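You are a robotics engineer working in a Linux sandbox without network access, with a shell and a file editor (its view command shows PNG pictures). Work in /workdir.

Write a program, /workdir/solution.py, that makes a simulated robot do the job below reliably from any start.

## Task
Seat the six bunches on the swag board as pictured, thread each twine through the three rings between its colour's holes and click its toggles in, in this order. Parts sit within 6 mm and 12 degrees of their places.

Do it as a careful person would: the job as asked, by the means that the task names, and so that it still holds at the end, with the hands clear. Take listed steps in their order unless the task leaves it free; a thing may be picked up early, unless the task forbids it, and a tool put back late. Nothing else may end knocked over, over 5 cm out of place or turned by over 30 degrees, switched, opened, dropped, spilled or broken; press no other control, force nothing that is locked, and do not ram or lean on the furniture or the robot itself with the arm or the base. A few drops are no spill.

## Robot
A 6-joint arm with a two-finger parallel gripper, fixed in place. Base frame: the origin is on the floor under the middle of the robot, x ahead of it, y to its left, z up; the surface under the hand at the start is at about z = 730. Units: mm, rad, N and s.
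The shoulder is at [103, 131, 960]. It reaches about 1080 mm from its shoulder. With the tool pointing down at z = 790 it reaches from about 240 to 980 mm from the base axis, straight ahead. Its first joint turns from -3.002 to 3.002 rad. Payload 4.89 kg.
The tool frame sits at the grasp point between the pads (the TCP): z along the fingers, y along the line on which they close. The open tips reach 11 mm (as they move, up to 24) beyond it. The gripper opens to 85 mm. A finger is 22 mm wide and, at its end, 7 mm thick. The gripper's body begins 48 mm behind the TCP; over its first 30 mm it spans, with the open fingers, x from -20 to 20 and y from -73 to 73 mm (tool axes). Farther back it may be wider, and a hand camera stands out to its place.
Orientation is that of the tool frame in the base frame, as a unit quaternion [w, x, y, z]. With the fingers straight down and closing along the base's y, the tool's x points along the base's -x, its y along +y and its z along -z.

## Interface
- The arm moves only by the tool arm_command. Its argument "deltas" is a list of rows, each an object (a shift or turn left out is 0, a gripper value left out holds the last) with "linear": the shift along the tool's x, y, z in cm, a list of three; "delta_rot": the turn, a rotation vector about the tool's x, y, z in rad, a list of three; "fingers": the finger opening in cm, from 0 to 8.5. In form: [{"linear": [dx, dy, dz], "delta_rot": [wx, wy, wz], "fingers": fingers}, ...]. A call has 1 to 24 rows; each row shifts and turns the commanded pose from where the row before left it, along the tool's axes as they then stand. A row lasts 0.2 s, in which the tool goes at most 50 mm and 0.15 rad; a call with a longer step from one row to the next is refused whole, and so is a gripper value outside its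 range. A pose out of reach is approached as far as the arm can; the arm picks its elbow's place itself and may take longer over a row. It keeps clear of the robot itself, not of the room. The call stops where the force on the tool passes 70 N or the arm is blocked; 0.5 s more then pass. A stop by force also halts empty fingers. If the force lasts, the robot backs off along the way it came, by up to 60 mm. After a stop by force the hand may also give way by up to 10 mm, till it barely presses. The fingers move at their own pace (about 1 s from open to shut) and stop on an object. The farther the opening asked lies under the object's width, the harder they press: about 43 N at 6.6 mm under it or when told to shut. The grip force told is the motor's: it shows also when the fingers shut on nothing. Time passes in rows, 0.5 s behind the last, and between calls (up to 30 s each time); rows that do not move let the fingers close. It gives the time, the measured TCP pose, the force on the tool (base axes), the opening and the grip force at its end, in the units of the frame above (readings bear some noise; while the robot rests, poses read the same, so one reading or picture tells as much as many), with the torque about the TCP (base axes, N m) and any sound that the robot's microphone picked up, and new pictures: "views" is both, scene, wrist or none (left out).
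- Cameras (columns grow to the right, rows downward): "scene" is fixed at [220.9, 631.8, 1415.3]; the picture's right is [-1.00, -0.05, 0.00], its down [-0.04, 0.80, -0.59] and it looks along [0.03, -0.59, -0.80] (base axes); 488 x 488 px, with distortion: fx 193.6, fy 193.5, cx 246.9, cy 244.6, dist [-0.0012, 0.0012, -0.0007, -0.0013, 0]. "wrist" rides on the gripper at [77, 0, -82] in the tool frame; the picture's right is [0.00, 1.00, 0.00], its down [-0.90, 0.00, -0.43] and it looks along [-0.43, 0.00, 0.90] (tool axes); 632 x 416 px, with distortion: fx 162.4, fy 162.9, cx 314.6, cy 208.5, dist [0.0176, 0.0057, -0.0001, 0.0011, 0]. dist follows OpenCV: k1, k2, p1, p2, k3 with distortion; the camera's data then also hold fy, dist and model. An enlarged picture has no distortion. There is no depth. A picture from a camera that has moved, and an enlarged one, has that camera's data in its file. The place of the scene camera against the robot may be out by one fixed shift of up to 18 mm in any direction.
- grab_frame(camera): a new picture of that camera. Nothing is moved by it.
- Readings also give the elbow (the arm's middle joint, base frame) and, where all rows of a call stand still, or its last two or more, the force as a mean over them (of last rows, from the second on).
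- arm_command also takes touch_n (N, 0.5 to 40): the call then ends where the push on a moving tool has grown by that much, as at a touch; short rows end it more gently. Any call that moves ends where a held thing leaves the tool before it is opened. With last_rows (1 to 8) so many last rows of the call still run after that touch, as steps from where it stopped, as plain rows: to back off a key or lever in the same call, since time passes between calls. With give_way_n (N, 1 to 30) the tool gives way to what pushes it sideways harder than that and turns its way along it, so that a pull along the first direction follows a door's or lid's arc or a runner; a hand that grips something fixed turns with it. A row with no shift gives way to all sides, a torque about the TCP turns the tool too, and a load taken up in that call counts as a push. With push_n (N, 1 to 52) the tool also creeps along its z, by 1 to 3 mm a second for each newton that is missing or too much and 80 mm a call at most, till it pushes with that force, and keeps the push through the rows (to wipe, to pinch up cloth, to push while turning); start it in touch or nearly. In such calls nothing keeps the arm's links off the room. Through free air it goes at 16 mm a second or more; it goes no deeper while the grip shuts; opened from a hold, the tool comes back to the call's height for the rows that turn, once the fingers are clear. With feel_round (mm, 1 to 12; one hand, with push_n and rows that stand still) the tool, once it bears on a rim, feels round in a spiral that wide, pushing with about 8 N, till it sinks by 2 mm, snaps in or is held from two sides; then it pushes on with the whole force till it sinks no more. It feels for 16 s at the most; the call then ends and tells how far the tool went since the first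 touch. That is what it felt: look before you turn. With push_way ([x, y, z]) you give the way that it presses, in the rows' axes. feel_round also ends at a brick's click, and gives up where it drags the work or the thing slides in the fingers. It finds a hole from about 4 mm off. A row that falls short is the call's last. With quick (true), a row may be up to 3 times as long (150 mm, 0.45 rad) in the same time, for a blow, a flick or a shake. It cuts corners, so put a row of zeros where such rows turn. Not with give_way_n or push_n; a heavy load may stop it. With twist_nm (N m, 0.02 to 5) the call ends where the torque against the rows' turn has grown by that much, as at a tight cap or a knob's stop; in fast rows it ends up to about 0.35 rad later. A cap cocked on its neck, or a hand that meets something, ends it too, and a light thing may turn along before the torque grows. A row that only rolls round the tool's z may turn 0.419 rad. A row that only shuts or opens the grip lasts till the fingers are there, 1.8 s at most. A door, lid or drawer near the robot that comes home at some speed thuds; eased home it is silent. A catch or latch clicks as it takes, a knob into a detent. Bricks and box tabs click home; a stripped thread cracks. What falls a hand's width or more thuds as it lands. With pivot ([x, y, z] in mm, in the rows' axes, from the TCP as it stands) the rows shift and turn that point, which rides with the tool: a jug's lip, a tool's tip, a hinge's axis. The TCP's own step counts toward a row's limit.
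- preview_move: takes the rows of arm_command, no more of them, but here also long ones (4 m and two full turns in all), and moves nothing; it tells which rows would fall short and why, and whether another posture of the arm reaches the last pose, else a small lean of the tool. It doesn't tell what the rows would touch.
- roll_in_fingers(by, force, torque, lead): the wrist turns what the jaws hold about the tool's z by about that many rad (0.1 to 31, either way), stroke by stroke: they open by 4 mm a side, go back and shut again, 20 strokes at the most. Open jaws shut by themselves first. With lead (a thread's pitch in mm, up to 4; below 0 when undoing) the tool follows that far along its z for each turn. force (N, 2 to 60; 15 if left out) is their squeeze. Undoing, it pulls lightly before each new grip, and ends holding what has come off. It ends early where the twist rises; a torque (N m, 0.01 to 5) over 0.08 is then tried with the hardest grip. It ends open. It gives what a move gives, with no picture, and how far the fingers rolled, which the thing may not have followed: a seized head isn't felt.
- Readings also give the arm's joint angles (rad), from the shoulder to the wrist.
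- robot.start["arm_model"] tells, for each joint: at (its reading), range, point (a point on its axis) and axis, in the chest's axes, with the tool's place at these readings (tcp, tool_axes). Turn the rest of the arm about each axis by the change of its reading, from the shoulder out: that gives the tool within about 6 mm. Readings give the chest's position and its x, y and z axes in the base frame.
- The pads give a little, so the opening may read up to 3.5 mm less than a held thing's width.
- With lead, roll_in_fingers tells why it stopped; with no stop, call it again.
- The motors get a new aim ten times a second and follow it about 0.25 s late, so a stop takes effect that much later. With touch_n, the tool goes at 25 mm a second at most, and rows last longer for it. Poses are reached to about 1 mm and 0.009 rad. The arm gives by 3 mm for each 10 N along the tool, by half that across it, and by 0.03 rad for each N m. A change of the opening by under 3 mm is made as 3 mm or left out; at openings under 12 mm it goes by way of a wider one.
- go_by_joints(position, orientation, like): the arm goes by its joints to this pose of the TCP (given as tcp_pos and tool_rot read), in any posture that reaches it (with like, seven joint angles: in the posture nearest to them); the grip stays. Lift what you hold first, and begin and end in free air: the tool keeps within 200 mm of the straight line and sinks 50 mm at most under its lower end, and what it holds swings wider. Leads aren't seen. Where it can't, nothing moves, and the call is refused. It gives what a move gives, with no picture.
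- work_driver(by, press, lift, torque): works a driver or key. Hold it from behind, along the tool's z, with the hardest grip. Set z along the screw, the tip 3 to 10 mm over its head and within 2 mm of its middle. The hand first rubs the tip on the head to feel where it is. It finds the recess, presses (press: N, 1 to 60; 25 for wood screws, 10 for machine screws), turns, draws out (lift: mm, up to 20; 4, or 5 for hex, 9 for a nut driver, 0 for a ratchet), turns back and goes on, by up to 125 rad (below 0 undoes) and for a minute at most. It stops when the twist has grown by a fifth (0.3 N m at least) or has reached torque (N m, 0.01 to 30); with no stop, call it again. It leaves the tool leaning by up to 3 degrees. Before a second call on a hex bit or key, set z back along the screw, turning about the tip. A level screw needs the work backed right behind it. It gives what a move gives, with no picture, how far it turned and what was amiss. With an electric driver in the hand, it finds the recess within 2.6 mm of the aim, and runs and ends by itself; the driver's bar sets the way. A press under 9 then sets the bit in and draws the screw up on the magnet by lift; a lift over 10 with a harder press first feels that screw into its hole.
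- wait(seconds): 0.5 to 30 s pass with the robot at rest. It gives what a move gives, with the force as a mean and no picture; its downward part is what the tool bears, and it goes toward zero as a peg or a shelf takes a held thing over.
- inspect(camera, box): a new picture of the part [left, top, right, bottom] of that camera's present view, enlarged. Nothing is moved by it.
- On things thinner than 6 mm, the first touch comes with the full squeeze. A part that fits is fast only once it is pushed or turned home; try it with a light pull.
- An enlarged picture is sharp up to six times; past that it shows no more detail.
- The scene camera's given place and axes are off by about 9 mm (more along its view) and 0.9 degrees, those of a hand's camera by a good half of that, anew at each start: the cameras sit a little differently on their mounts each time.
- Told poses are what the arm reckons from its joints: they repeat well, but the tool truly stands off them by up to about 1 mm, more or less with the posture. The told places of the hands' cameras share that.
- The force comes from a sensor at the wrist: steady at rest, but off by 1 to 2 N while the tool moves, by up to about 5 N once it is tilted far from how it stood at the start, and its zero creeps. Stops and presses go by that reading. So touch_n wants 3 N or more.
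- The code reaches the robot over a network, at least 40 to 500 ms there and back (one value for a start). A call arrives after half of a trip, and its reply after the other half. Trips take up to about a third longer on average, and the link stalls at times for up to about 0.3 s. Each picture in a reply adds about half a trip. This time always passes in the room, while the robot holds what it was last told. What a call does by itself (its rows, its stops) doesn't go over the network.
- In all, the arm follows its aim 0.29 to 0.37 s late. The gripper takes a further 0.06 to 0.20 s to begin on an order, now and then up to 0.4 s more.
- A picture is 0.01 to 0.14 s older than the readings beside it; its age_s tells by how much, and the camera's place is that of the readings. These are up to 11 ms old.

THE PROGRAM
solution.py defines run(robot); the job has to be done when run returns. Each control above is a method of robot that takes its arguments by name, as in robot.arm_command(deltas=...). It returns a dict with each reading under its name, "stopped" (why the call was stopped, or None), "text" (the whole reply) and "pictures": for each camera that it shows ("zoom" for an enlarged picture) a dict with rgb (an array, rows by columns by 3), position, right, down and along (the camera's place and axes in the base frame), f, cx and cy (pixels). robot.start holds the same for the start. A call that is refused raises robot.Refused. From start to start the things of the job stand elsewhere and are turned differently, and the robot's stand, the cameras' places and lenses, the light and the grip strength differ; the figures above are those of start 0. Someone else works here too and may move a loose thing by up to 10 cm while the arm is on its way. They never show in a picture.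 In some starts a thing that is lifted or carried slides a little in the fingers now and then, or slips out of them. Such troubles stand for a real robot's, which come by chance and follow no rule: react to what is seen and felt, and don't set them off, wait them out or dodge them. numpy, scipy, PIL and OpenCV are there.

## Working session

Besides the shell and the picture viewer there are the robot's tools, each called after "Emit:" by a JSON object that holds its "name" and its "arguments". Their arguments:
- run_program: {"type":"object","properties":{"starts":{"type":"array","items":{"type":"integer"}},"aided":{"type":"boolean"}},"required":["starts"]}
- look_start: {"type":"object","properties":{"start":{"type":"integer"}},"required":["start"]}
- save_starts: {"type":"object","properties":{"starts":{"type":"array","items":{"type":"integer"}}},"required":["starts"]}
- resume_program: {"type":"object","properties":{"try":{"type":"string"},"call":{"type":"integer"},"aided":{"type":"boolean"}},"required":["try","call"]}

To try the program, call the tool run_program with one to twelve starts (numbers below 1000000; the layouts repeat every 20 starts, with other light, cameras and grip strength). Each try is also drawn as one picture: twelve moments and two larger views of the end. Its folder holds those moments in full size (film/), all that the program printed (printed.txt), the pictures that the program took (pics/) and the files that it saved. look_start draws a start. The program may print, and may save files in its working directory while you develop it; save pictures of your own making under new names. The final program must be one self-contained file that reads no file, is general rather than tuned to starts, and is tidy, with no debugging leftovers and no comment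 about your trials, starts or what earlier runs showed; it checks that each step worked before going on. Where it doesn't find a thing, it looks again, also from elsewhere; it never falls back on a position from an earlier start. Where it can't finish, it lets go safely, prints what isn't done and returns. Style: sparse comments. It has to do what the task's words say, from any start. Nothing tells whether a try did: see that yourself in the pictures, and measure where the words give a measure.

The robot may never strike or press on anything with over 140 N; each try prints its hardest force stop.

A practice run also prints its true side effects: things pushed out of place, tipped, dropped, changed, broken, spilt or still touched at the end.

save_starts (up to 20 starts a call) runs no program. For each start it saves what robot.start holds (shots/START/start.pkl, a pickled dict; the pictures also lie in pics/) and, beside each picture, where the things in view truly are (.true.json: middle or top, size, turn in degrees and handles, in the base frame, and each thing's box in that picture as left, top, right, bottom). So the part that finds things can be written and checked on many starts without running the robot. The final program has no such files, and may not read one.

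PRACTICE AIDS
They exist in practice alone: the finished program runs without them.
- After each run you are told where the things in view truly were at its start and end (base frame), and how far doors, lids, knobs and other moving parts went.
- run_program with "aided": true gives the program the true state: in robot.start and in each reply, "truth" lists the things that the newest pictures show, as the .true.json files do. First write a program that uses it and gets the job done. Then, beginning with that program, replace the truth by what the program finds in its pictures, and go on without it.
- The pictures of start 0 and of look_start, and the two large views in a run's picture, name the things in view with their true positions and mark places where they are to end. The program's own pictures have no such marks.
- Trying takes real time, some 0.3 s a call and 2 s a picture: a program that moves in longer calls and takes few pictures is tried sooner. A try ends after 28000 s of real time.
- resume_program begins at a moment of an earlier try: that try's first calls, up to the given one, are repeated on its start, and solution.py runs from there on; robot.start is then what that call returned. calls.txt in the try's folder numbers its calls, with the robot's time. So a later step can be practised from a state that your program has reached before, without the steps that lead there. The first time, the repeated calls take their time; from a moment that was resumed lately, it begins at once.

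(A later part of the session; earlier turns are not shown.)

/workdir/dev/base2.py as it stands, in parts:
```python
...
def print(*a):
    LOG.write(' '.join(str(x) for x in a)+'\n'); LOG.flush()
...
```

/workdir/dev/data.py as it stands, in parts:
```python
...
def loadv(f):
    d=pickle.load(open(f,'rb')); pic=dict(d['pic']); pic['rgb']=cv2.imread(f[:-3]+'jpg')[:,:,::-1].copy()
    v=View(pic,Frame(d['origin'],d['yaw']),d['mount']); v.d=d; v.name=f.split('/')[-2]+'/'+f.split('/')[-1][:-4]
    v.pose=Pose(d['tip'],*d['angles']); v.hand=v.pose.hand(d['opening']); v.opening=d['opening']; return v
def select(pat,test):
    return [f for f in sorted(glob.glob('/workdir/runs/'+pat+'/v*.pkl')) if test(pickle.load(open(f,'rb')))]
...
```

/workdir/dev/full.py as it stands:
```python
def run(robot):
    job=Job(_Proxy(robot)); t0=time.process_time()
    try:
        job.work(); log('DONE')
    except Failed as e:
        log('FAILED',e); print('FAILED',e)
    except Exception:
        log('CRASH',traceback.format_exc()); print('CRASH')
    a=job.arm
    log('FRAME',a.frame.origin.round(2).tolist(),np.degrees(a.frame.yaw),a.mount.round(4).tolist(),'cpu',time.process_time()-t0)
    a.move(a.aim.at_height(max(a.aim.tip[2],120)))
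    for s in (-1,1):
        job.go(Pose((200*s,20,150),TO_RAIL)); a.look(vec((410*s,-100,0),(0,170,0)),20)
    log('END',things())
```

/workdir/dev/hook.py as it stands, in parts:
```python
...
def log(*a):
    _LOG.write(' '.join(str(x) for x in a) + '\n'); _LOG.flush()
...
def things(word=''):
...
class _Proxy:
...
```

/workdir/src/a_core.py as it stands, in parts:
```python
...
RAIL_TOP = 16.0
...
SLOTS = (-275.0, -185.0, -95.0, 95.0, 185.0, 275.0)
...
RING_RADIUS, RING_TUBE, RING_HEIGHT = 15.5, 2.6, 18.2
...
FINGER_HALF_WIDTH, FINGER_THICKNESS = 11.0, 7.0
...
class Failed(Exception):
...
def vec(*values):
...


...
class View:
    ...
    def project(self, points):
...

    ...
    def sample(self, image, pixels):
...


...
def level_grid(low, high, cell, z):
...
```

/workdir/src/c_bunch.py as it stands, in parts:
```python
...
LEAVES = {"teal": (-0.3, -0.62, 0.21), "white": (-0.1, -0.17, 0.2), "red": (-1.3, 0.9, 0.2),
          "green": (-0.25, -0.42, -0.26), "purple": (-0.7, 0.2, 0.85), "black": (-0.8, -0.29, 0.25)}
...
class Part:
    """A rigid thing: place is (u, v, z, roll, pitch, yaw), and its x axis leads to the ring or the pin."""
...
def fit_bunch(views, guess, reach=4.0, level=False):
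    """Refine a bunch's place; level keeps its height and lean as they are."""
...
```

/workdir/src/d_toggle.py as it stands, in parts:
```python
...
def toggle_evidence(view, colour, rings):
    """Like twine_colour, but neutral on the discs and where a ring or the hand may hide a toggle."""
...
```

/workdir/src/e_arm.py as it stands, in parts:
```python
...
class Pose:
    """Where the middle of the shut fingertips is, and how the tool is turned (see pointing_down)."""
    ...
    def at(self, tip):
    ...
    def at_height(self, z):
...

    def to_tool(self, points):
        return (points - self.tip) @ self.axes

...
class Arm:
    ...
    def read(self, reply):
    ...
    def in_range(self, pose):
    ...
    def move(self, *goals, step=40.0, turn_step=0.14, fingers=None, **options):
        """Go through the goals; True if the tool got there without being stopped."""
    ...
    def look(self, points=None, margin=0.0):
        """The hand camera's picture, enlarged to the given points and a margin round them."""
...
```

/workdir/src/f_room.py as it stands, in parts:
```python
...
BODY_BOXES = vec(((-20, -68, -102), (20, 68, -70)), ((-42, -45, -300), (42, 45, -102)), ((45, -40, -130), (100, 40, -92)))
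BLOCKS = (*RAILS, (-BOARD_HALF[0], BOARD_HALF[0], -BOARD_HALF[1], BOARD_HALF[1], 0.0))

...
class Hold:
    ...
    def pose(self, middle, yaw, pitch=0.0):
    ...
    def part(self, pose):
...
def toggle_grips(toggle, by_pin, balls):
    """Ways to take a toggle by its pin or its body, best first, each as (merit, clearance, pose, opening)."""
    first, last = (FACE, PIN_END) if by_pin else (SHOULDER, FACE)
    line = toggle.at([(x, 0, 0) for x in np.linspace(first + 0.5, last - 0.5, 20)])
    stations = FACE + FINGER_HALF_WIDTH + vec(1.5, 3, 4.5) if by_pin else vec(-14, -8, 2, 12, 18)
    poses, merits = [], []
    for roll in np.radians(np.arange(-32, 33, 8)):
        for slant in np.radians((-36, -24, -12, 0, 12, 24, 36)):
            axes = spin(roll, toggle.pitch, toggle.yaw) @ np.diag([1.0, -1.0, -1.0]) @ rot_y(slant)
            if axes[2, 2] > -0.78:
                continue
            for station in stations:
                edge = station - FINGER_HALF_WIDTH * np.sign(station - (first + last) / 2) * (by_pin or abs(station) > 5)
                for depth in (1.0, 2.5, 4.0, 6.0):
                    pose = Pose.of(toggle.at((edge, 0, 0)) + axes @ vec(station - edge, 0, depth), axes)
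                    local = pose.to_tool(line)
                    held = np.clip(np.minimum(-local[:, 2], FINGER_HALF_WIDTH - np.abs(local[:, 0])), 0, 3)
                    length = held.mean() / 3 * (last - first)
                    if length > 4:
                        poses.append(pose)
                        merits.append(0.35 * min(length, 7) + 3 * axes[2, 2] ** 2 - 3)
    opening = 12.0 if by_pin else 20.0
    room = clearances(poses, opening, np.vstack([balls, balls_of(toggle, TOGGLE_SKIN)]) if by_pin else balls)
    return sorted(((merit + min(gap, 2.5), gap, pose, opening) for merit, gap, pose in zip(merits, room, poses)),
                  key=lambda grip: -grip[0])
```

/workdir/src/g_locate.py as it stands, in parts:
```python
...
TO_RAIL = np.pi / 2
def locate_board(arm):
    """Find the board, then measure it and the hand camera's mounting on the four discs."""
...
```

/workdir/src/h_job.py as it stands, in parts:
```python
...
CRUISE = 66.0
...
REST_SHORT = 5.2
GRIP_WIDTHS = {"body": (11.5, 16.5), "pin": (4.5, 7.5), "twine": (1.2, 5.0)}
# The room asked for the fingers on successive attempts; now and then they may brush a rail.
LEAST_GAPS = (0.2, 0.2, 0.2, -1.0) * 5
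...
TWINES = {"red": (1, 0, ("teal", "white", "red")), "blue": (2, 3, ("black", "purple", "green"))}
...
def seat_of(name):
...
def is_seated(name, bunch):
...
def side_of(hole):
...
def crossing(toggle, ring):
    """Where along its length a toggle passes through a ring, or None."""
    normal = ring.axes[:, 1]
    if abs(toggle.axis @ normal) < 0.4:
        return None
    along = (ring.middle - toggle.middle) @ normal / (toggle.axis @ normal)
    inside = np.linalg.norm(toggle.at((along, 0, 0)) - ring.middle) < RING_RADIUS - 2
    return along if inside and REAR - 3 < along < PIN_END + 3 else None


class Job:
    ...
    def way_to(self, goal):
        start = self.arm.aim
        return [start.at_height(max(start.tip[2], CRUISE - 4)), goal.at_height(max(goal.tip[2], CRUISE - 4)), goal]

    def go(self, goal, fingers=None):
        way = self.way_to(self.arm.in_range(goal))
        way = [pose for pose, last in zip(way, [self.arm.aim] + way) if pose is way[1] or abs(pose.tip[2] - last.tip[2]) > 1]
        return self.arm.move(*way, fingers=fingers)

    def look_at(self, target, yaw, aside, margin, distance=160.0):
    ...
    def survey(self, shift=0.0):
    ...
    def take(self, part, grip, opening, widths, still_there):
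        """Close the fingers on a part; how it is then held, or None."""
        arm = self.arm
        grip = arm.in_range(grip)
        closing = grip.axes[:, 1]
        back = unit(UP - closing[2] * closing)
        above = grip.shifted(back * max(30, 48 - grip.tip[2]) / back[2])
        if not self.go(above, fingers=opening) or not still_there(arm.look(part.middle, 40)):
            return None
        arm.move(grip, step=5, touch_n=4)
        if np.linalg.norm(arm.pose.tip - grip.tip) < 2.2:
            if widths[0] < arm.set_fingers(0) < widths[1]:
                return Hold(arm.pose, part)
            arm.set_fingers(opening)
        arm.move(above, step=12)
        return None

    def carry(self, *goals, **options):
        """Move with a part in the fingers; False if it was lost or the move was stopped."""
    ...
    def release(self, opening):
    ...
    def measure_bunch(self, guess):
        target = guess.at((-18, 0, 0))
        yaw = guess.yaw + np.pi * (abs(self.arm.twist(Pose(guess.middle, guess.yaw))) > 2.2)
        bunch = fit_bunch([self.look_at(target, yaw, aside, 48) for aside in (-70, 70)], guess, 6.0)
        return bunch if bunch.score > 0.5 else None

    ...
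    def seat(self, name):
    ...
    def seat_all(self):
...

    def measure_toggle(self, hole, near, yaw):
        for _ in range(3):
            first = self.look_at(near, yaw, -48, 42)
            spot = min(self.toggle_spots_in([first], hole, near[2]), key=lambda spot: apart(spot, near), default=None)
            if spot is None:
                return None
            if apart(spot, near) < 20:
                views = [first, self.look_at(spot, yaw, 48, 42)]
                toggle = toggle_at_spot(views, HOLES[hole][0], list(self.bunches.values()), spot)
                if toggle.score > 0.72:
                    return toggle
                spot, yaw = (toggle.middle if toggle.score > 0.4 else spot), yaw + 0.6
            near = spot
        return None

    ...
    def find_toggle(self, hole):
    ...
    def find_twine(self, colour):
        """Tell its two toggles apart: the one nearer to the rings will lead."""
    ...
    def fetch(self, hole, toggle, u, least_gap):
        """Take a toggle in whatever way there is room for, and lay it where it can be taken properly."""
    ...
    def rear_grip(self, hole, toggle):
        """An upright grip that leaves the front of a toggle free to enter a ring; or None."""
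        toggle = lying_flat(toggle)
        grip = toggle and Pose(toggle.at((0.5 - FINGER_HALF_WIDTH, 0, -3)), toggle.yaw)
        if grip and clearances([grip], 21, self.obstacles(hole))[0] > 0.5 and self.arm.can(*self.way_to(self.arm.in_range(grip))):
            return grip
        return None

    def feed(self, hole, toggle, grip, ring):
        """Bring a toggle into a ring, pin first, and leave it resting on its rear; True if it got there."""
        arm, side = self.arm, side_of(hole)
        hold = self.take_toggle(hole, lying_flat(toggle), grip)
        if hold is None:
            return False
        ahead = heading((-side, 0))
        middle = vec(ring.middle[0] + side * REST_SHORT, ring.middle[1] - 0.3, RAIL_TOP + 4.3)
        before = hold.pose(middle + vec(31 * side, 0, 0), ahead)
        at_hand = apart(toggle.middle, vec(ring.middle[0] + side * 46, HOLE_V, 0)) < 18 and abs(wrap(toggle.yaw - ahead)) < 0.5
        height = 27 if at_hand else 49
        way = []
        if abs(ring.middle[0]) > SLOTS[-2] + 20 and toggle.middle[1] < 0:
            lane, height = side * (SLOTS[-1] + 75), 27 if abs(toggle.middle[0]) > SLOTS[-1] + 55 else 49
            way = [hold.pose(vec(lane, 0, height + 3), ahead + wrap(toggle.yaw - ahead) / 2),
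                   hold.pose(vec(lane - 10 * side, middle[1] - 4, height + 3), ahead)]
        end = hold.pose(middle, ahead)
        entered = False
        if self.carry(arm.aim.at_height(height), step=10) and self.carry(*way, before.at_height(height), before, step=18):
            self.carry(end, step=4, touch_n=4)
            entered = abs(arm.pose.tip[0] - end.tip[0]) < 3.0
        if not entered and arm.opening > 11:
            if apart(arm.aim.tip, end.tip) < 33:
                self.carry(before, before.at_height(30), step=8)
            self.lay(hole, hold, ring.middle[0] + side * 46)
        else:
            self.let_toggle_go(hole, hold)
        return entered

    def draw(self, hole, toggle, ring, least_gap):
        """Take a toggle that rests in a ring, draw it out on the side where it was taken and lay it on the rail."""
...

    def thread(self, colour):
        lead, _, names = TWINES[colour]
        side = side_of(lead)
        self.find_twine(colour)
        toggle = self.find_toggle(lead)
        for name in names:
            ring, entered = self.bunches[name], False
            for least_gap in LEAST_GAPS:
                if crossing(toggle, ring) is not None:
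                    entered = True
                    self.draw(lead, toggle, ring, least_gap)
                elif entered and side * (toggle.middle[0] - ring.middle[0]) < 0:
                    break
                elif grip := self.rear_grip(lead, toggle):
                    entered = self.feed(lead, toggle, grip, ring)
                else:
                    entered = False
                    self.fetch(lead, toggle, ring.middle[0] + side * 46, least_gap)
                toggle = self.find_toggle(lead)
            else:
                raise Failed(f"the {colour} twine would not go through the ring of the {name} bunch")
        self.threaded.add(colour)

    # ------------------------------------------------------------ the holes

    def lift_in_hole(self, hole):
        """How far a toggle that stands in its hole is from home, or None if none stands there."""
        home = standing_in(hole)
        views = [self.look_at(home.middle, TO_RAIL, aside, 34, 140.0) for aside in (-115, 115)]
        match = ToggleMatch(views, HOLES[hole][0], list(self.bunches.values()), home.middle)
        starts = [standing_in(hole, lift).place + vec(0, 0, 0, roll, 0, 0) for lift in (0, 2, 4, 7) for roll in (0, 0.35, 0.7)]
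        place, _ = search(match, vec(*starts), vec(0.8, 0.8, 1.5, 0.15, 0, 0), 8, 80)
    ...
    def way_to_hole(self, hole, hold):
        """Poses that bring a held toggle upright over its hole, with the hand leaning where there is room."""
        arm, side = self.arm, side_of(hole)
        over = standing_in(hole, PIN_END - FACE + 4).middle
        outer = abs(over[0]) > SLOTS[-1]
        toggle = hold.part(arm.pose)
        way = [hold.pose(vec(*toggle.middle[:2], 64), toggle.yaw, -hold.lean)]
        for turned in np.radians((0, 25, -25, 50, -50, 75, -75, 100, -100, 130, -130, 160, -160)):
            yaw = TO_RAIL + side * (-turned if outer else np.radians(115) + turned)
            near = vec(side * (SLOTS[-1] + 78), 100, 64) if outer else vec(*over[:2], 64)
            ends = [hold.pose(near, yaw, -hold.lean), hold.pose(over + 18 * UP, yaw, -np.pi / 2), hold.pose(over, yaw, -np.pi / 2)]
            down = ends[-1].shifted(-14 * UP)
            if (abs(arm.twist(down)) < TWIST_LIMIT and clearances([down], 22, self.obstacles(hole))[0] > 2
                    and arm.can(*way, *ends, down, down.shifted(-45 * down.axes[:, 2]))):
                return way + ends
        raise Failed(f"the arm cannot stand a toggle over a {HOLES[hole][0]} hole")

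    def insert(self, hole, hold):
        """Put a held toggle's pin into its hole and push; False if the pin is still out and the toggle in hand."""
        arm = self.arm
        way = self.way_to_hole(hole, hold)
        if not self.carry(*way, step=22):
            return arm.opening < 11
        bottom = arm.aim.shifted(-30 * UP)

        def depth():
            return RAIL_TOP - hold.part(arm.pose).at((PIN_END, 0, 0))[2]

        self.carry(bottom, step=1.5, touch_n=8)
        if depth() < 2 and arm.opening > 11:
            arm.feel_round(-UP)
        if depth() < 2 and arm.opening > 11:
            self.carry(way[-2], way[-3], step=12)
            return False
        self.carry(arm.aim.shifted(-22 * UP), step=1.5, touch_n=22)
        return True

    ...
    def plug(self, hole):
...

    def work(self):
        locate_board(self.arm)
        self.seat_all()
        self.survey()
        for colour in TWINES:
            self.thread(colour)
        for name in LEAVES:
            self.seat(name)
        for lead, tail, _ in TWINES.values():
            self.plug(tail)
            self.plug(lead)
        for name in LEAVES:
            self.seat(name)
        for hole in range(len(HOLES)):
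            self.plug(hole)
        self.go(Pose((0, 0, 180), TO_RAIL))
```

```bash
cd /workdir && python3 - <<'E'
p='src/h_job.py'; s=open(p).read()
def rep(a,b,cnt=1):
    global s
    assert s.count(a)>=1,a
    s=s.replace(a,b)
rep('"twine": (1.2, 5.0)}','"twine": (0.4, 5.0)}')
rep('''        start = self.arm.aim
        return [start.at_height(max(start.tip[2], CRUISE - 4)), goal.at_height(max(goal.tip[2], CRUISE - 4)), goal]
''','''        start = self.arm.aim.at_height(max(self.arm.aim.tip[2], CRUISE - 4))
        way = [self.arm.aim, start, Pose(start.tip, start.angles[0]), goal.at_height(max(goal.tip[2], CRUISE - 4)), goal]
        return [pose for pose, following in zip(way[1:], way[2:]) if not pose.is_near(following)
                and not pose.is_near(way[0])] + [goal]
''')
rep('''        way = self.way_to(self.arm.in_range(goal))
        way = [pose for pose, last in zip(way, [self.arm.aim] + way) if pose is way[1] or abs(pose.tip[2] - last.tip[2]) > 1]
        return self.arm.move(*way, fingers=fingers)
''','''        arm = self.arm
        goal = arm.in_range(goal)
        if arm.move(*self.way_to(goal), fingers=fingers):
            return True
        arm.move(arm.aim.at_height(max(arm.aim.tip[2], CRUISE + 30)))
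        arm.move(Pose((0.5 * (arm.aim.tip[0] + goal.tip[0]), 0, CRUISE + 50), TO_RAIL))
        return arm.move(*self.way_to(goal))
''')
rep('''        bunch = fit_bunch([self.look_at(target, yaw, aside, 48) for aside in (-70, 70)], guess, 6.0)
''','''        views = [self.look_at(target, yaw, aside, 48) for aside in (-70, 70)]
        starts = ((guess, 6.0), (guess, 2.5), (fit_bunch(views, guess, 2.5, level=True), 1.2))
        bunch = max((fit_bunch(views, start, reach) for start, reach in starts), key=lambda part: part.score)
''')
rep("grip = toggle and Pose(toggle.at((0.5 - FINGER_HALF_WIDTH, 0, -3)), toggle.yaw)","grip = toggle and Pose(toggle.at((0.5 - FINGER_HALF_WIDTH, 0, -BODY_DEPTH)), toggle.yaw)")
rep("ring.middle[1] - 0.3, RAIL_TOP + 4.3)","ring.middle[1] - 0.3, RAIL_TOP + BODY_DEPTH + 1.2)")
a=s.index('    def thread(self'); b=s.index('    # ------------------------------------------------------------ the holes')
s=s[:a]+'''    def twine_runs_through(self, name, colour):
        """Whether three views agree on a point within a bunch's ring that has the twine's colour."""
        ring = self.bunches[name]
        grid = level_grid((-13, -13), (13, 13), 0.5, 0).reshape(-1, 3)
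        opening = ring.at(grid[np.linalg.norm(grid, axis=1) < RING_RADIUS - RING_TUBE][:, [0, 2, 1]])
        for aside in (85, -85):
            views = [self.look_at(ring.middle, TO_RAIL + turned, sign * aside, 28)
                     for turned, sign in ((-0.6, 1), (0.6, 1), (0, -1))]
            agreed = sum(view.sample(toggle_evidence(view, colour, [ring]), view.project(opening)) for view in views)
            if (agreed > 1.8).sum() > 3:
                return True
        return False

    def rings_passed(self, colour, toggle, passed):
        """How many of its rings a twine now runs through, given how many it did before the last move."""
        lead, _, names = TWINES[colour]
        rings = [self.bunches[name] for name in names]
        inside = [crossing(toggle, ring) is not None for ring in rings]
        beyond = [side_of(lead) * (toggle.middle[0] - ring.middle[0]) < 0 for ring in rings]
        last = passed - 1
        if passed and (inside[last] or not beyond[last] and not self.twine_runs_through(names[last], colour)):
            return last
        return passed + (beyond[passed] and not inside[passed] and self.twine_runs_through(names[passed], colour))

    def thread(self, colour):
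        lead, _, names = TWINES[colour]
        self.find_twine(colour)
        passed = 0
        for least_gap in LEAST_GAPS * 2:
            toggle = self.find_toggle(lead)
            passed = self.rings_passed(colour, toggle, passed)
            if passed == len(names):
                self.threaded.add(colour)
                return
            ring = self.bunches[names[passed]]
            if crossing(toggle, ring) is not None:
                self.draw(lead, toggle, ring, least_gap)
            elif (grip := self.rear_grip(lead, toggle)) is None:
                self.fetch(lead, toggle, ring.middle[0] + side_of(lead) * 46, least_gap)
            elif not self.feed(lead, toggle, grip, ring):
                self.seat(names[passed])
        raise Failed(f"the {colour} twine would not go through the ring of the {names[passed]} bunch")

'''+s[b:]
rep('''        way = [hold.pose(vec(*toggle.middle[:2], 64), toggle.yaw, -hold.lean)]
''','''        near = vec(side * (SLOTS[-1] + 78), 100, 64) if outer else vec(*over[:2], 64)
        # Rising toward the hole keeps the twine slack.
        way = [hold.pose(0.8 * vec(*toggle.middle[:2], 64) + 0.2 * near, toggle.yaw, -hold.lean)]
''')
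rep('''            near = vec(side * (SLOTS[-1] + 78), 100, 64) if outer else vec(*over[:2], 64)
            ends''','''            ends''')
rep('''        raise Failed(f"the arm cannot stand a toggle over a {HOLES[hole][0]} hole")
''','''        return None
''')
rep('''with the hand leaning where there is room."""''','''with the hand leaning where there is room; or None."""''')
rep('''        if not self.carry(*way, step=22):
            return arm.opening < 11''','''        if way is None or not self.carry(*way, step=22):
            return arm.opening < 11''')
a=s.index('    def work(self')
s=s[:a]+'''    # ------------------------------------------------------------ the whole job

    def work(self):
        locate_board(self.arm)
        self.seat_all()
        self.survey()
        for colour in TWINES:
            self.thread(colour)
        for name in LEAVES:
            self.seat(name)
        for lead, tail, _ in TWINES.values():
            self.plug(tail)
            self.plug(lead)
        for name in LEAVES:
            self.seat(name)
        for hole in range(len(HOLES)):
            self.plug(hole)
        for colour, (_, _, names) in TWINES.items():
            if not all(self.twine_runs_through(name, colour) for name in names):
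                self.threaded.discard(colour)

    def withdraw(self):
        """Set down whatever is still held and lift the hand clear."""
        arm = self.arm
        if arm.reply["grasp_force"] > 5:
            arm.move(arm.aim.at_height(0), step=4, touch_n=4)
            self.release(22)
        arm.move(arm.aim.at_height(max(arm.aim.tip[2], 180)))

    def left_to_do(self):
        return ([f"seat the {name} bunch" for name in LEAVES if name not in self.seated]
                + [f"thread the {colour} twine" for colour in TWINES if colour not in self.threaded]
                + [f"click in the {'outer' if abs(u) > SLOTS[-1] else 'inner'} {colour} toggle"
                   for hole, (colour, u) in enumerate(HOLES) if hole not in self.clicked])


def run(robot):
    job = Job(robot)
    for step in (job.work, job.withdraw):
        try:
            step()
        except (Failed, robot.Refused) as trouble:
            print(f"Stopped: {trouble}")
    left = job.left_to_do()
    print("Not done: " + "; ".join(left) if left else "Done: six bunches seated, two twines threaded, four toggles in.")
'''
open(p,'w').write(s)

p='src/e_arm.py'; s=open(p).read()
rep('''    def to_tool(self''','''    def is_near(self, other):
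        return np.linalg.norm(self.tip - other.tip) < 1.5 and np.abs(self.axes - other.axes).max() < 0.03

    def to_tool(self''')
open(p,'w').write(s)

p='src/f_room.py'; s=open(p).read()
rep('''BLOCKS = (''','''# Fingertips that reach less far below a toggle's axis may ride up over its facets.
BODY_DEPTH = 3.7
BLOCKS = (''')
rep('''                        merits.append(0.35 * min(length, 7) + 3 * axes[2, 2] ** 2 - 3)''','''                        shallow = 0 if by_pin else max(BODY_DEPTH - depth, 0)
                        merits.append(0.35 * min(length, 7) + 3 * axes[2, 2] ** 2 - 3 - shallow)''')
open(p,'w').write(s)

p='dev/full.py'
open(p,'w').write('''_run=run
def run(robot):
    t0=time.process_time(); jobs=[]
    init=Job.__init__
    def i2(s,r): jobs.append(s); init(s,r)
    Job.__init__=i2
    try:
        _run(_Proxy(robot)); log('DONE' if not jobs[0].left_to_do() else 'FAILED '+str(jobs[0].left_to_do()))
    except Exception:
        log('CRASH',traceback.format_exc()); print('CRASH')
    job=jobs[0]; a=job.arm
    log('FRAME',a.frame.origin.round(2).tolist(),np.degrees(a.frame.yaw),a.mount.round(4).tolist(),'cpu',time.process_time()-t0)
    for s in (-1,1):
        job.go(Pose((200*s,20,150),TO_RAIL)); a.look(vec((410*s,-100,0),(0,170,0)),20)
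    log('END',things())
''')
E
dev/mk; cat > /tmp/b.py <<'E'
exec(open('/workdir/dev/t_bunch.py').read().split("if __name__")[0])
import collections
R=[]
for f in select('022_*',lambda d:d['who'].endswith('measure_bunch/look_at')):
    n=int(f[-7:-4]); g=f[:-7]+f'{n+1:03d}.pkl'
    a=loadv(f); b=loadv(g)
    if not b.d['who'].endswith('measure_bunch/look_at') or n<85 or abs(np.linalg.norm(a.eye-b.eye)-140)>3 or a.eye[0]<b.eye[0]: continue
    name=min(LEAVES,key=lambda k:abs(seat_of(k).middle[0]-(a.eye[0]+b.eye[0])/2))
    if name not in('teal','black'): continue
    views=[a,b]; guess=Part(seat_of(name).place+np.random.normal(0,1,6)*vec(.7,1,.4,.02,.02,.02))
    starts = ((guess, 6.0), (guess, 2.5), (fit_bunch(views, guess, 2.5, level=True), 1.2))
    fits=[fit_bunch(views, start, reach) for start, reach in starts]
    best=max(fits,key=lambda p:p.score)
    R.append([is_seated(name,p) for p in fits+[best]]+[100*best.score])
R=np.array(R); print(len(R),R.sum(0),R[:,-1].min())
E
python3 /tmp/b.py
```

```text
37 [  21.    37.    37.    37.  2544.5] 0.0
```

Emit:
{"name": "run_program", "arguments": {"starts": [6,7,8,9,11,12], "aided": true}}

```text
start 6: the program ran to its end; ended at 864 s after 594 calls; force stops 0; side effects: none; picture: runs/027_start6/film.png
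truly, at the start (base frame, mm): ringed willow bunch middle [539.0, -437.0, 759.0], turned 45.0 degrees; ringed bud bunch middle [688.0, -288.0, 759.0], turned 45.0 degrees; ringed berry bunch middle [391.0, -585.0, 759.0], turned 45.0 degrees; ringed fern bunch middle [762.0, -214.0, 759.0], turned 45.0 degrees; ringed heather bunch middle [465.0, -511.0, 759.0], turned 45.0 degrees; ringed eucalyptus bunch middle [614.0, -363.0, 759.0], turned 45.0 degrees; red twine middle [251.0, -590.0, 743.0]; red toggle middle [333.0, -704.0, 747.0], turned 45.0 degrees; red toggle middle [364.0, -673.0, 747.0], turned 45.0 degrees; blue twine middle [767.0, -74.0, 743.0]; blue toggle middle [881.0, -157.0, 747.0], turned 45.0 degrees; blue toggle middle [850.0, -188.0, 747.0], turned 45.0 degrees; swag board middle [509.0, -332.0, 743.0], turned 45.0 degrees
truly, at the end (base frame, mm): ringed willow bunch middle [261.0, -474.0, 759.0], turned 45.0 degrees; ringed bud bunch middle [326.0, -410.0, 759.0], turned 45.0 degrees; ringed berry bunch middle [388.0, -346.0, 759.0], turned 45.0 degrees; ringed fern bunch middle [524.0, -213.0, 759.0], turned 45.0 degrees; ringed heather bunch middle [587.0, -148.0, 759.0], turned 45.0 degrees; ringed eucalyptus bunch middle [651.0, -85.0, 759.0], turned 45.0 degrees; red twine middle [257.0, -401.0, 754.0]; red toggle middle [377.0, -240.0, 767.0], turned -70.0 degrees; blue twine middle [577.0, -86.0, 756.0]; blue toggle middle [641.0, 24.0, 767.0], turned -135.0 degrees; blue toggle middle [417.0, -201.0, 767.0], turned 15.0 degrees; swag board middle [509.0, -332.0, 743.0], turned 45.0 degrees
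Done: six bunches seated, two twines threaded, four toggles in.

start 7: the program ran to its end; ended at 802 s after 576 calls; force stops 0; side effects: none; picture: runs/027_start7/film.png
truly, at the start (base frame, mm): ringed willow bunch middle [504.0, -472.0, 759.0], turned 45.0 degrees; ringed bud bunch middle [652.0, -324.0, 759.0], turned 45.0 degrees; ringed berry bunch middle [355.0, -621.0, 759.0], turned 45.0 degrees; ringed fern bunch middle [727.0, -249.0, 759.0], turned 45.0 degrees; ringed heather bunch middle [430.0, -546.0, 759.0], turned 45.0 degrees; ringed eucalyptus bunch middle [578.0, -398.0, 759.0], turned 45.0 degrees; red twine middle [216.0, -626.0, 743.0]; red toggle middle [298.0, -739.0, 747.0], turned 45.0 degrees; red toggle middle [329.0, -708.0, 747.0], turned 45.0 degrees; blue twine middle [732.0, -110.0, 743.0]; blue toggle middle [845.0, -192.0, 747.0], turned 45.0 degrees; blue toggle middle [814.0, -223.0, 747.0], turned 45.0 degrees; swag board middle [474.0, -368.0, 743.0], turned 45.0 degrees
truly, at the end (base frame, mm): ringed willow bunch middle [226.0, -509.0, 759.0], turned 45.0 degrees; ringed bud bunch middle [289.0, -445.0, 759.0], turned 45.0 degrees; ringed berry bunch middle [355.0, -382.0, 759.0], turned 45.0 degrees; ringed fern bunch middle [487.0, -247.0, 759.0], turned 45.0 degrees; ringed heather bunch middle [551.0, -184.0, 759.0], turned 45.0 degrees; ringed eucalyptus bunch middle [613.0, -120.0, 759.0], turned 45.0 degrees; red twine middle [226.0, -435.0, 756.0]; red toggle middle [341.0, -275.0, 767.0], turned 169.0 degrees; blue twine middle [538.0, -123.0, 756.0]; blue toggle middle [605.0, -11.0, 767.0], turned -133.0 degrees; blue toggle middle [381.0, -235.0, 767.0], turned -80.0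 degrees; swag board middle [474.0, -368.0, 743.0], turned 45.0 degrees
Done: six bunches seated, two twines threaded, four toggles in.

start 8: the program ran to its end; ended at 802 s after 562 calls; force stops 0; side effects: none; picture: runs/027_start8/film.png
truly, at the start (base frame, mm): ringed willow bunch middle [575.0, -543.0, 759.0], turned 45.0 degrees; ringed bud bunch middle [723.0, -394.0, 759.0], turned 45.0 degrees; ringed berry bunch middle [426.0, -691.0, 759.0], turned 45.0 degrees; ringed fern bunch middle [816.0, -318.0, 759.0], turned 51.0 degrees; ringed heather bunch middle [500.0, -617.0, 759.0], turned 45.0 degrees; ringed eucalyptus bunch middle [649.0, -469.0, 759.0], turned 45.0 degrees; red twine middle [286.0, -696.0, 743.0]; red toggle middle [369.0, -810.0, 747.0], turned 45.0 degrees; red toggle middle [400.0, -779.0, 747.0], turned 45.0 degrees; blue twine middle [802.0, -180.0, 743.0]; blue toggle middle [916.0, -263.0, 747.0], turned 45.0 degrees; blue toggle middle [885.0, -294.0, 747.0], turned 45.0 degrees; swag board middle [544.0, -438.0, 743.0], turned 45.0 degrees
truly, at the end (base frame, mm): ringed willow bunch middle [296.0, -579.0, 759.0], turned 45.0 degrees; ringed bud bunch middle [360.0, -516.0, 759.0], turned 45.0 degrees; ringed berry bunch middle [423.0, -452.0, 759.0], turned 44.0 degrees; ringed fern bunch middle [558.0, -318.0, 759.0], turned 45.0 degrees; ringed heather bunch middle [621.0, -254.0, 759.0], turned 45.0 degrees; ringed eucalyptus bunch middle [685.0, -191.0, 759.0], turned 45.0 degrees; red twine middle [293.0, -506.0, 755.0]; red toggle middle [188.0, -570.0, 767.0], turned -162.0 degrees; red toggle middle [412.0, -346.0, 767.0], turned -131.0 degrees; blue twine middle [613.0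, -188.0, 755.0]; blue toggle middle [676.0, -82.0, 767.0], turned -135.0 degrees; blue toggle middle [452.0, -306.0, 767.0], turned -165.0 degrees; swag board middle [544.0, -438.0, 743.0], turned 45.0 degrees; swag leaflet middle [879.0, -642.0, 863.0], turned -119.0 degrees
Done: six bunches seated, two twines threaded, four toggles in.

start 9: the program ran to its end; ended at 938 s after 577 calls; force stops 0; side effects: none; picture: runs/027_start9/film.png
truly, at the start (base frame, mm): ringed willow bunch middle [610.0, -507.0, 759.0], turned 45.0 degrees; ringed bud bunch middle [759.0, -359.0, 759.0], turned 45.0 degrees; ringed berry bunch middle [462.0, -656.0, 759.0], turned 45.0 degrees; ringed fern bunch middle [833.0, -284.0, 759.0], turned 45.0 degrees; ringed heather bunch middle [536.0, -582.0, 759.0], turned 45.0 degrees; ringed eucalyptus bunch middle [684.0, -433.0, 759.0], turned 45.0 degrees; red twine middle [322.0, -661.0, 743.0]; red toggle middle [404.0, -774.0, 747.0], turned 45.0 degrees; red toggle middle [435.0, -743.0, 747.0], turned 45.0 degrees; blue twine middle [838.0, -145.0, 743.0]; blue toggle middle [951.0, -227.0, 747.0], turned 45.0 degrees; blue toggle middle [920.0, -258.0, 747.0], turned 45.0 degrees
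truly, at the end (base frame, mm): ringed willow bunch middle [332.0, -544.0, 759.0], turned 45.0 degrees; ringed bud bunch middle [396.0, -481.0, 759.0], turned 44.0 degrees; ringed berry bunch middle [460.0, -416.0, 759.0], turned 45.0 degrees; ringed fern bunch middle [593.0, -281.0, 759.0], turned 45.0 degrees; ringed heather bunch middle [658.0, -219.0, 759.0], turned 45.0 degrees; ringed eucalyptus bunch middle [721.0, -155.0, 759.0], turned 45.0 degrees; red twine middle [334.0, -469.0, 756.0]; red toggle middle [224.0, -535.0, 767.0], turned -136.0 degrees; red toggle middle [448.0, -310.0, 767.0], turned 110.0 degrees; blue twine middle [647.0, -155.0, 756.0]; blue toggle middle [712.0, -46.0, 767.0], turned -134.0 degrees; blue toggle middle [488.0, -270.0, 767.0], turned -20.0 degrees; swag board middle [580.0, -403.0, 743.0], turned 45.0 degrees
Done: six bunches seated, two twines threaded, four toggles in.

start 11: the program ran to its end; ended at 930 s after 630 calls; force stops 0; side effects: none; picture: runs/027_start11/film.png
truly, at the start (base frame, mm): ringed willow bunch middle [433.0, -472.0, 759.0], turned 45.0 degrees; ringed bud bunch middle [582.0, -324.0, 759.0], turned 45.0 degrees; ringed berry bunch middle [285.0, -621.0, 759.0], turned 45.0 degrees; ringed fern bunch middle [656.0, -249.0, 759.0], turned 45.0 degrees; ringed heather bunch middle [359.0, -546.0, 759.0], turned 45.0 degrees; ringed eucalyptus bunch middle [508.0, -398.0, 759.0], turned 45.0 degrees; red twine middle [145.0, -626.0, 743.0]; red toggle middle [258.0, -708.0, 747.0], turned 45.0 degrees; blue twine middle [661.0, -110.0, 743.0]; blue toggle middle [775.0, -192.0, 747.0], turned 45.0 degrees; blue toggle middle [743.0, -223.0, 747.0], turned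 45.0 degrees; swag board middle [403.0, -368.0, 743.0], turned 45.0 degrees; swag leaflet middle [708.0, -589.0, 863.0], turned -133.0 degrees
truly, at the end (base frame, mm): ringed willow bunch middle [155.0, -509.0, 759.0], turned 45.0 degrees; ringed bud bunch middle [219.0, -445.0, 759.0], turned 45.0 degrees; ringed berry bunch middle [282.0, -382.0, 759.0], turned 45.0 degrees; ringed fern bunch middle [417.0, -247.0, 759.0], turned 45.0 degrees; ringed heather bunch middle [480.0, -183.0, 759.0], turned 45.0 degrees; ringed eucalyptus bunch middle [544.0, -119.0, 759.0], turned 46.0 degrees; red twine middle [150.0, -434.0, 754.0]; red toggle middle [271.0, -275.0, 767.0], turned 170.0 degrees; blue twine middle [470.0, -121.0, 756.0]; blue toggle middle [535.0, -11.0, 767.0], turned -134.0 degrees; blue toggle middle [310.0, -235.0, 767.0], turned -44.0 degrees; swag board middle [403.0, -368.0, 743.0], turned 45.0 degrees; swag leaflet middle [708.0, -589.0, 863.0], turned -133.0 degrees
Done: six bunches seated, two twines threaded, four toggles in.

start 12: the program ran to its end; ended at 793 s after 562 calls; force stops 0; side effects: none; picture: runs/027_start12/film.png
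truly, at the start (base frame, mm): ringed willow bunch middle [575.0, -472.0, 759.0], turned 45.0 degrees; ringed bud bunch middle [723.0, -323.0, 759.0], turned 45.0 degrees; ringed berry bunch middle [426.0, -620.0, 759.0], turned 45.0 degrees; ringed fern bunch middle [798.0, -249.0, 759.0], turned 45.0 degrees; ringed heather bunch middle [501.0, -546.0, 759.0], turned 45.0 degrees; ringed eucalyptus bunch middle [649.0, -398.0, 759.0], turned 45.0 degrees; red twine middle [287.0, -626.0, 743.0]; red toggle middle [400.0, -708.0, 747.0], turned 45.0 degrees; blue twine middle [803.0, -109.0, 743.0]; blue toggle middle [916.0, -192.0, 747.0], turned 45.0 degrees; blue toggle middle [885.0, -223.0, 747.0], turned 45.0 degrees; swag board middle [545.0, -367.0, 743.0], turned 45.0 degrees
truly, at the end (base frame, mm): ringed willow bunch middle [296.0, -509.0, 759.0], turned 45.0 degrees; ringed bud bunch middle [360.0, -445.0, 759.0], turned 45.0 degrees; ringed berry bunch middle [424.0, -382.0, 759.0], turned 45.0 degrees; ringed fern bunch middle [558.0, -247.0, 759.0], turned 45.0 degrees; ringed heather bunch middle [622.0, -184.0, 759.0], turned 46.0 degrees; ringed eucalyptus bunch middle [685.0, -120.0, 759.0], turned 45.0 degrees; red twine middle [298.0, -434.0, 756.0]; red toggle middle [412.0, -275.0, 767.0], turned 170.0 degrees; blue twine middle [611.0, -121.0, 756.0]; blue toggle middle [676.0, -11.0, 767.0], turned -134.0 degrees; blue toggle middle [452.0, -235.0, 767.0], turned -19.0 degrees; swag board middle [545.0, -368.0, 743.0], turned 45.0 degrees
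Done: six bunches seated, two twines threaded, four toggles in.
```

```bash
cd /workdir; dev/sm 027; grep -h 'twine_runs_through =' runs/027_*/log.txt | awk '{print $5}' | sort | uniq -c
```

```text
027_start11: DONE | seats 6 feed 6 draw 12 fetch 2 tow 9 roll 4 line 5 ins 4 press 0 snap 4 miss 0 lost 2 short 0 cannot 7 cpu 61
027_start12: DONE | seats 6 feed 6 draw 6 fetch 0 tow 0 roll 0 line 0 ins 4 press 0 snap 4 miss 0 lost 0 short 0 cannot 2 cpu 43
027_start6: DONE | seats 6 feed 6 draw 7 fetch 1 tow 1 roll 1 line 0 ins 4 press 0 snap 4 miss 0 lost 0 short 1 cannot 4 cpu 47
027_start7: DONE | seats 6 feed 6 draw 8 fetch 0 tow 4 roll 2 line 2 ins 4 press 0 snap 4 miss 0 lost 0 short 0 cannot 4 cpu 49
027_start8: DONE | seats 6 feed 6 draw 6 fetch 0 tow 0 roll 0 line 0 ins 4 press 0 snap 4 miss 0 lost 0 short 0 cannot 2 cpu 44
027_start9: DONE | seats 7 feed 6 draw 6 fetch 0 tow 0 roll 0 line 0 ins 4 press 0 snap 4 miss 0 lost 1 short 0 cannot 0 cpu 43
     72 True
```

```bash
cd /workdir && f() { sed -e 's/array//g; s/  */ /g; s/stopped in row/row/; s/the force on the tool changed by as much as was ask/touch/; s/ toggle err/ e/; s/measure_toggle/mt/; s/\] \[-\?[0-9. ]*\] r.*$/]/' | grep -v -E 'best_grip = None|twine_runs|CANNOT|= True$' | cut -c1-140; }; for s in 7 6; do echo == $s; awk '/>> .* thread/{p=1} /plug/{if(p)exit} p' runs/027_start$s/log.txt | grep -E '^[^#]|STOP' | f | grep -B4 -A6 -E 'tow|roll_over|line_up'; done
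```

```text
== 7
>> #224 feed 1 [-141. 155.7 22.5] r0 p0.0 y-0.3 s0.99 Pose([-151.5 155.7 18.8],[-0.3 0. 0. ]) [-95.5 127.9 17.9] r0 p-0.6 y89.8 s0.78
<< #228 take = Hold([10.3 0. -3.9],-0)
<< #237 mt = [-103.5 124.5 9.7] r-21 p19.6 y25.9 s0.99 | red e [-0.3 0.2 -0.8] 110 110
>> #237 draw 1 [-103.5 124.5 9.7] r-21 p19.6 y25.9 s0.99 [-95.5 127.9 17.9] r0 p-0.6 y89.8 s0.78 0.20
>> #237 tow 1 [-103.5 124.5 9.7] r-21 p19.6 y25.9 s0.99 35.94
<< #237 tow = False
>> #237 roll_over 1 [-103.5 124.5 9.7] r-21 p19.6 y25.9 s0.99 [-96.6 127.9 12.5]
<< #237 roll_over = False
>> #237 line_up 1 [-103.5 124.5 9.7] r-21 p19.6 y25.9 s0.99
<< #237 line_up = False
>> #237 tow 1 [-103.5 124.5 9.7] r-21 p19.6 y25.9 s0.99 20
<< #237 tow = False
<< #241 mt = [-103.5 124.6 10.6] r-25 p18.4 y26.1 s0.98 | red e [-0.2 0.3 -0.1] 110 110
>> #241 draw 1 [-103.5 124.6 10.6] r-25 p18.4 y26.1 s0.98 [-95.5 127.9 17.9] r0 p-0.6 y89.8 s0.78 0.20
>> #241 tow 1 [-103.5 124.6 10.6] r-25 p18.4 y26.1 s0.98 35.99
<< #241 tow = False
>> #241 roll_over 1 [-103.5 124.6 10.6] r-25 p18.4 y26.1 s0.98 [-96.5 128. 13.1]
<< #241 roll_over = False
>> #241 line_up 1 [-103.5 124.6 10.6] r-25 p18.4 y26.1 s0.98
<< #241 line_up = False
>> #241 tow 1 [-103.5 124.6 10.6] r-25 p18.4 y26.1 s0.98 20
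<< #241 tow = False
<< #245 mt = [-103.6 124.6 10.3] r-25 p18.5 y26.0 s0.98 | red e [-0.4 0.3 -0.3] 110 110
>> #245 draw 1 [-103.6 124.6 10.3] r-25 p18.5 y26.0 s0.98 [-95.5 127.9 17.9] r0 p-0.6 y89.8 s0.78 -1.00
<< #246 best_grip = [Pose([-77.6 138. 15.2],[28.5 6.6 7.6]), pin, 12.00]
#249 move [-77.6 138. 15.2] [29. 7. 8.] err [-0.3 0.5 0.6] F [-0.4 -0.8 0.4] o 12.4 STOP row 7: touche 347.4
<< #250 take = Hold([-29.7 0. 2.2],-12)
>> #252 lay 1 Hold([-29.7 0. 2.2],-12) -51.49
== 6
>> #337 feed 2 [140.4 154.2 22.5] r0 p0.0 y-177.9 s0.97 Pose([150.9 154.5 18.8],[182.1 0. 0. ]) [ 95.5 127.4 17.4] r0 p-0.7 y90.0 s0.77
<< #341 take = Hold([11. 0. -3.8],0)
<< #350 mt = [107.8 129.7 10.4] r14 p22.0 y-163.2 s0.93 | blue e [ 0.5 -0.2 1.2] -72 108
>> #350 draw 2 [107.8 129.7 10.4] r14 p22.0 y-163.2 s0.93 [ 95.5 127.4 17.4] r0 p-0.7 y90.0 s0.77 0.20
>> #350 tow 2 [107.8 129.7 10.4] r14 p22.0 y-163.2 s0.93 31.67
<< #350 tow = False
>> #350 roll_over 2 [107.8 129.7 10.4] r14 p22.0 y-163.2 s0.93 [110.7 130.5 9.2]
#353 move [114.7 129.3 15.6] [ 90. -28. 0.] err [0. 0.6 1.9] F [-0.3 1. -2. ] o 0.0 STOP row 7: touche 513.5
#354 move [114.7 117.4 16.7] [ 90. -28. 0.] err [2.3 0.6 2.6] F [4. 5. 3.9] o 0.0 STOP None 516.0
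<< #359 mt = [105.5 124.9 8.8] r5 p19.1 y-172.3 s0.96 | blue e [ 0.1 -0.8 -1.6] -95 108
>> #359 draw 2 [105.5 124.9 8.8] r5 p19.1 y-172.3 s0.96 [ 95.5 127.4 17.4] r0 p-0.7 y90.0 s0.77 0.20
<< #360 best_grip = [Pose([ 78.5 119.7 12.9],[-167. -4.2 15.1]), pin, 12.00]
<< #364 take = Hold([-27.2 0. 5.4],-24)
```

```bash
cd /workdir && f() { sed -e 's/array//g; s/  */ /g; s/stopped in row/row/; s/the force on the tool changed by as much as was ask/touch/; s/ toggle err/ e/; s/measure_toggle/mt/; s/\] \[-\?[0-9. ]*\] r.*$/]/' | grep -v -E 'best_grip = None|twine_runs|CANNOT|= True$' | cut -c1-140; }; for s in 11; do echo == $s; awk '/>> .* thread/{p=1} /plug/{if(p)exit} p' runs/027_start$s/log.txt | grep -E '^[^#]|STOP' | f | grep -B4 -A4 -E 'tow|roll_over|line_up|STOP'; done
```

```text
== 11
<< #197 mt = [-191.7 127.3 10.8] r-3 p26.5 y1.0 s0.92 | red e [0.4 1.3 0.8] 51 116
>> #197 draw 1 [-191.7 127.3 10.8] r-3 p26.5 y1.0 s0.92 [-185.1 127.8 17.6] r0 p-0.7 y90.0 s0.77 -1.00
<< #198 best_grip = [Pose([-165. 128.5 18.2],[4.6 2.8 7.2]), pin, 12.00]
<< #202 take = Hold([-26. -0. 6.6],-24)
#204 move [-129.4 128.3 32.4] [5. 3. 7.] err [-0.4 -0.5 -0. ] F [-0.6 -0.3 -0.7] o 0.0 STOP row 3: the held thing left the tool; the command
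<< #210 mt = [-146.1 125.7 6.5] r0 p0.0 y-0.9 s0.91 | red e [-0.3 1. 0.5] 89 90
>> #216 fetch 1 [-146.1 125.7 6.5] r0 p0.0 y-0.9 s0.91 -141.37 0.20
>> #216 line_up 1 [-146.1 125.7 6.5] r0 p0.0 y-0.9 s0.91
<< #225 mt = [-146. 125.1 6.5] r0 p0.0 y-2.8 s0.91 | red e [-0.1 1.7 0.5] 87 90
>> #225 fetch 1 [-146. 125.1 6.5] r0 p0.0 y-2.8 s0.91 -141.37 0.20
<< #226 best_grip = [Pose([-118.9 124.5 4.1],[-2.8 0. 16. ]), pin, 12.00]
<< #230 take = Hold([-26.8 -0. -3.2],0)
--
>> #357 feed 2 [139.7 154.8 22.5] r0 p0.0 y178.6 s0.97 Pose([150.2 154.6 18.8],[178.6 0. 0. ]) [ 95.4 127.4 17.5] r0 p-0.5 y90.2 s0.79
<< #361 take = Hold([10.9 -0. -3. ],-0)
<< #370 mt = [104.6 126.3 9.9] r2 p23.4 y162.6 s0.95 | blue e [0.2 1.2 0.8] -107 111
>> #370 draw 2 [104.6 126.3 9.9] r2 p23.4 y162.6 s0.95 [ 95.4 127.4 17.5] r0 p-0.5 y90.2 s0.79 0.20
>> #370 tow 2 [104.6 126.3 9.9] r2 p23.4 y162.6 s0.95 34.76
<< #370 tow = False
>> #370 roll_over 2 [104.6 126.3 9.9] r2 p23.4 y162.6 s0.95 [ 97.4 128.5 13.2]
<< #370 roll_over = False
>> #370 line_up 2 [104.6 126.3 9.9] r2 p23.4 y162.6 s0.95
<< #370 line_up = False
>> #370 tow 2 [104.6 126.3 9.9] r2 p23.4 y162.6 s0.95 20
<< #370 tow = False
<< #374 mt = [104.7 126.3 9.3] r-2 p22.2 y162.8 s0.90 | blue e [0.3 1.2 0.1] -107 111
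>> #374 draw 2 [104.7 126.3 9.3] r-2 p22.2 y162.8 s0.90 [ 95.4 127.4 17.5] r0 p-0.5 y90.2 s0.79 0.20
>> #374 tow 2 [104.7 126.3 9.3] r-2 p22.2 y162.8 s0.90 34.66
<< #374 tow = False
>> #374 roll_over 2 [104.7 126.3 9.3] r-2 p22.2 y162.8 s0.90 [ 97.5 128.6 12.4]
<< #374 roll_over = False
>> #374 line_up 2 [104.7 126.3 9.3] r-2 p22.2 y162.8 s0.90
<< #374 line_up = False
>> #374 tow 2 [104.7 126.3 9.3] r-2 p22.2 y162.8 s0.90 20
<< #374 tow = False
<< #378 mt = [104.4 126.3 9.8] r-1 p22.3 y162.7 s0.90 | blue e [-0. 1.2 0.5] -107 111
>> #378 draw 2 [104.4 126.3 9.8] r-1 p22.3 y162.7 s0.90 [ 95.4 127.4 17.5] r0 p-0.5 y90.2 s0.79 -1.00
<< #379 best_grip = [Pose([ 77. 135.6 16.5],[159.7 10.5 -7.4]), pin, 12.00]
<< #383 take = Hold([-28.8 -0. 2. ],-12)
#384 move [ 50.1 135.5 30.1] [160. 10. -7.] err [ 0.1 0.4 -0.6] F [-0.1 -0.1 -0.3] o 0.0 STOP row 9: the held thing left the tool; the comma
<< #390 mt = [ 87.6 128.8 11.6] r-19 p-16.9 y166.4 s0.95 | blue e [0.6 1.4 1.3] -102 73
>> #390 draw 2 [ 87.6 128.8 11.6] r-19 p-16.9 y166.4 s0.95 [ 95.4 127.4 17.5] r0 p-0.5 y90.2 s0.79 0.20
>> #390 tow 2 [ 87.6 128.8 11.6] r-19 p-16.9 y166.4 s0.95 15.79
<< #391 best_grip = [Pose([116.1 121.9 15.6],[-13.6 4.9 0. ]), twine, 12.00]
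<< #396 take = Hold([-29.7 0. 1.2],-12)
<< #404 mt = [106.1 126.6 9.7] r-9 p20.4 y164.4 s0.94 | blue e [0.1 1.4 0.3] -107 109
>> #404 draw 2 [106.1 126.6 9.7] r-9 p20.4 y164.4 s0.94 [ 95.4 127.4 17.5] r0 p-0.5 y90.2 s0.79 0.20
>> #404 tow 2 [106.1 126.6 9.7] r-9 p20.4 y164.4 s0.94 33.31
<< #404 tow = False
>> #404 roll_over 2 [106.1 126.6 9.7] r-9 p20.4 y164.4 s0.94 [ 98.7 128.7 12.6]
<< #404 roll_over = False
>> #404 line_up 2 [106.1 126.6 9.7] r-9 p20.4 y164.4 s0.94
<< #404 line_up = False
>> #404 tow 2 [106.1 126.6 9.7] r-9 p20.4 y164.4 s0.94 20
<< #404 tow = False
<< #408 mt = [105.9 126.9 10.4] r-12 p18.4 y164.7 s0.95 | blue e [-0.1 1.7 0.8] -107 109
>> #408 draw 2 [105.9 126.9 10.4] r-12 p18.4 y164.7 s0.95 [ 95.4 127.4 17.5] r0 p-0.5 y90.2 s0.79 0.20
>> #408 tow 2 [105.9 126.9 10.4] r-12 p18.4 y164.7 s0.95 33.48
<< #408 tow = False
>> #408 roll_over 2 [105.9 126.9 10.4] r-12 p18.4 y164.7 s0.95 [ 98.4 128.9 13. ]
<< #408 roll_over = False
>> #408 line_up 2 [105.9 126.9 10.4] r-12 p18.4 y164.7 s0.95
<< #408 line_up = False
>> #408 tow 2 [105.9 126.9 10.4] r-12 p18.4 y164.7 s0.95 20
<< #408 tow = False
<< #412 mt = [106. 126.7 10.3] r-11 p20.2 y165.0 s0.95 | blue e [0. 1.4 0.9] -107 109
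>> #412 draw 2 [106. 126.7 10.3] r-11 p20.2 y165.0 s0.95 [ 95.4 127.4 17.5] r0 p-0.5 y90.2 s0.79 -1.00
<< #413 best_grip = [Pose([ 78. 134.9 16. ],[162.2 8.4 -7.5]), pin, 12.00]
<< #417 take = Hold([-29.5 0. 1.4],-12)
>> #419 lay 2 Hold([-29.5 0. 1.4],-12) 51.38
#425 move [ 34.9 180.5 18.2] [124. -12. 0.] err [0.3 0.2 0.6] F [0.6 0.6 0. ] o 5.7 STOP row 3: touche 622.5
<< #431 mt = [ 53.3 157.1 22.5] r0 p0.0 y131.8 s0.95 | blue e [0.1 1. 0.5] -138 90
>> #437 seat teal
<< #441 measure_bunch = [-275.2 127.6 17.6] r0 p-0.5 y90.0 s0.73 | willow err [-0.3 2.9 0.1] 0 0
>> #441 seat white
```

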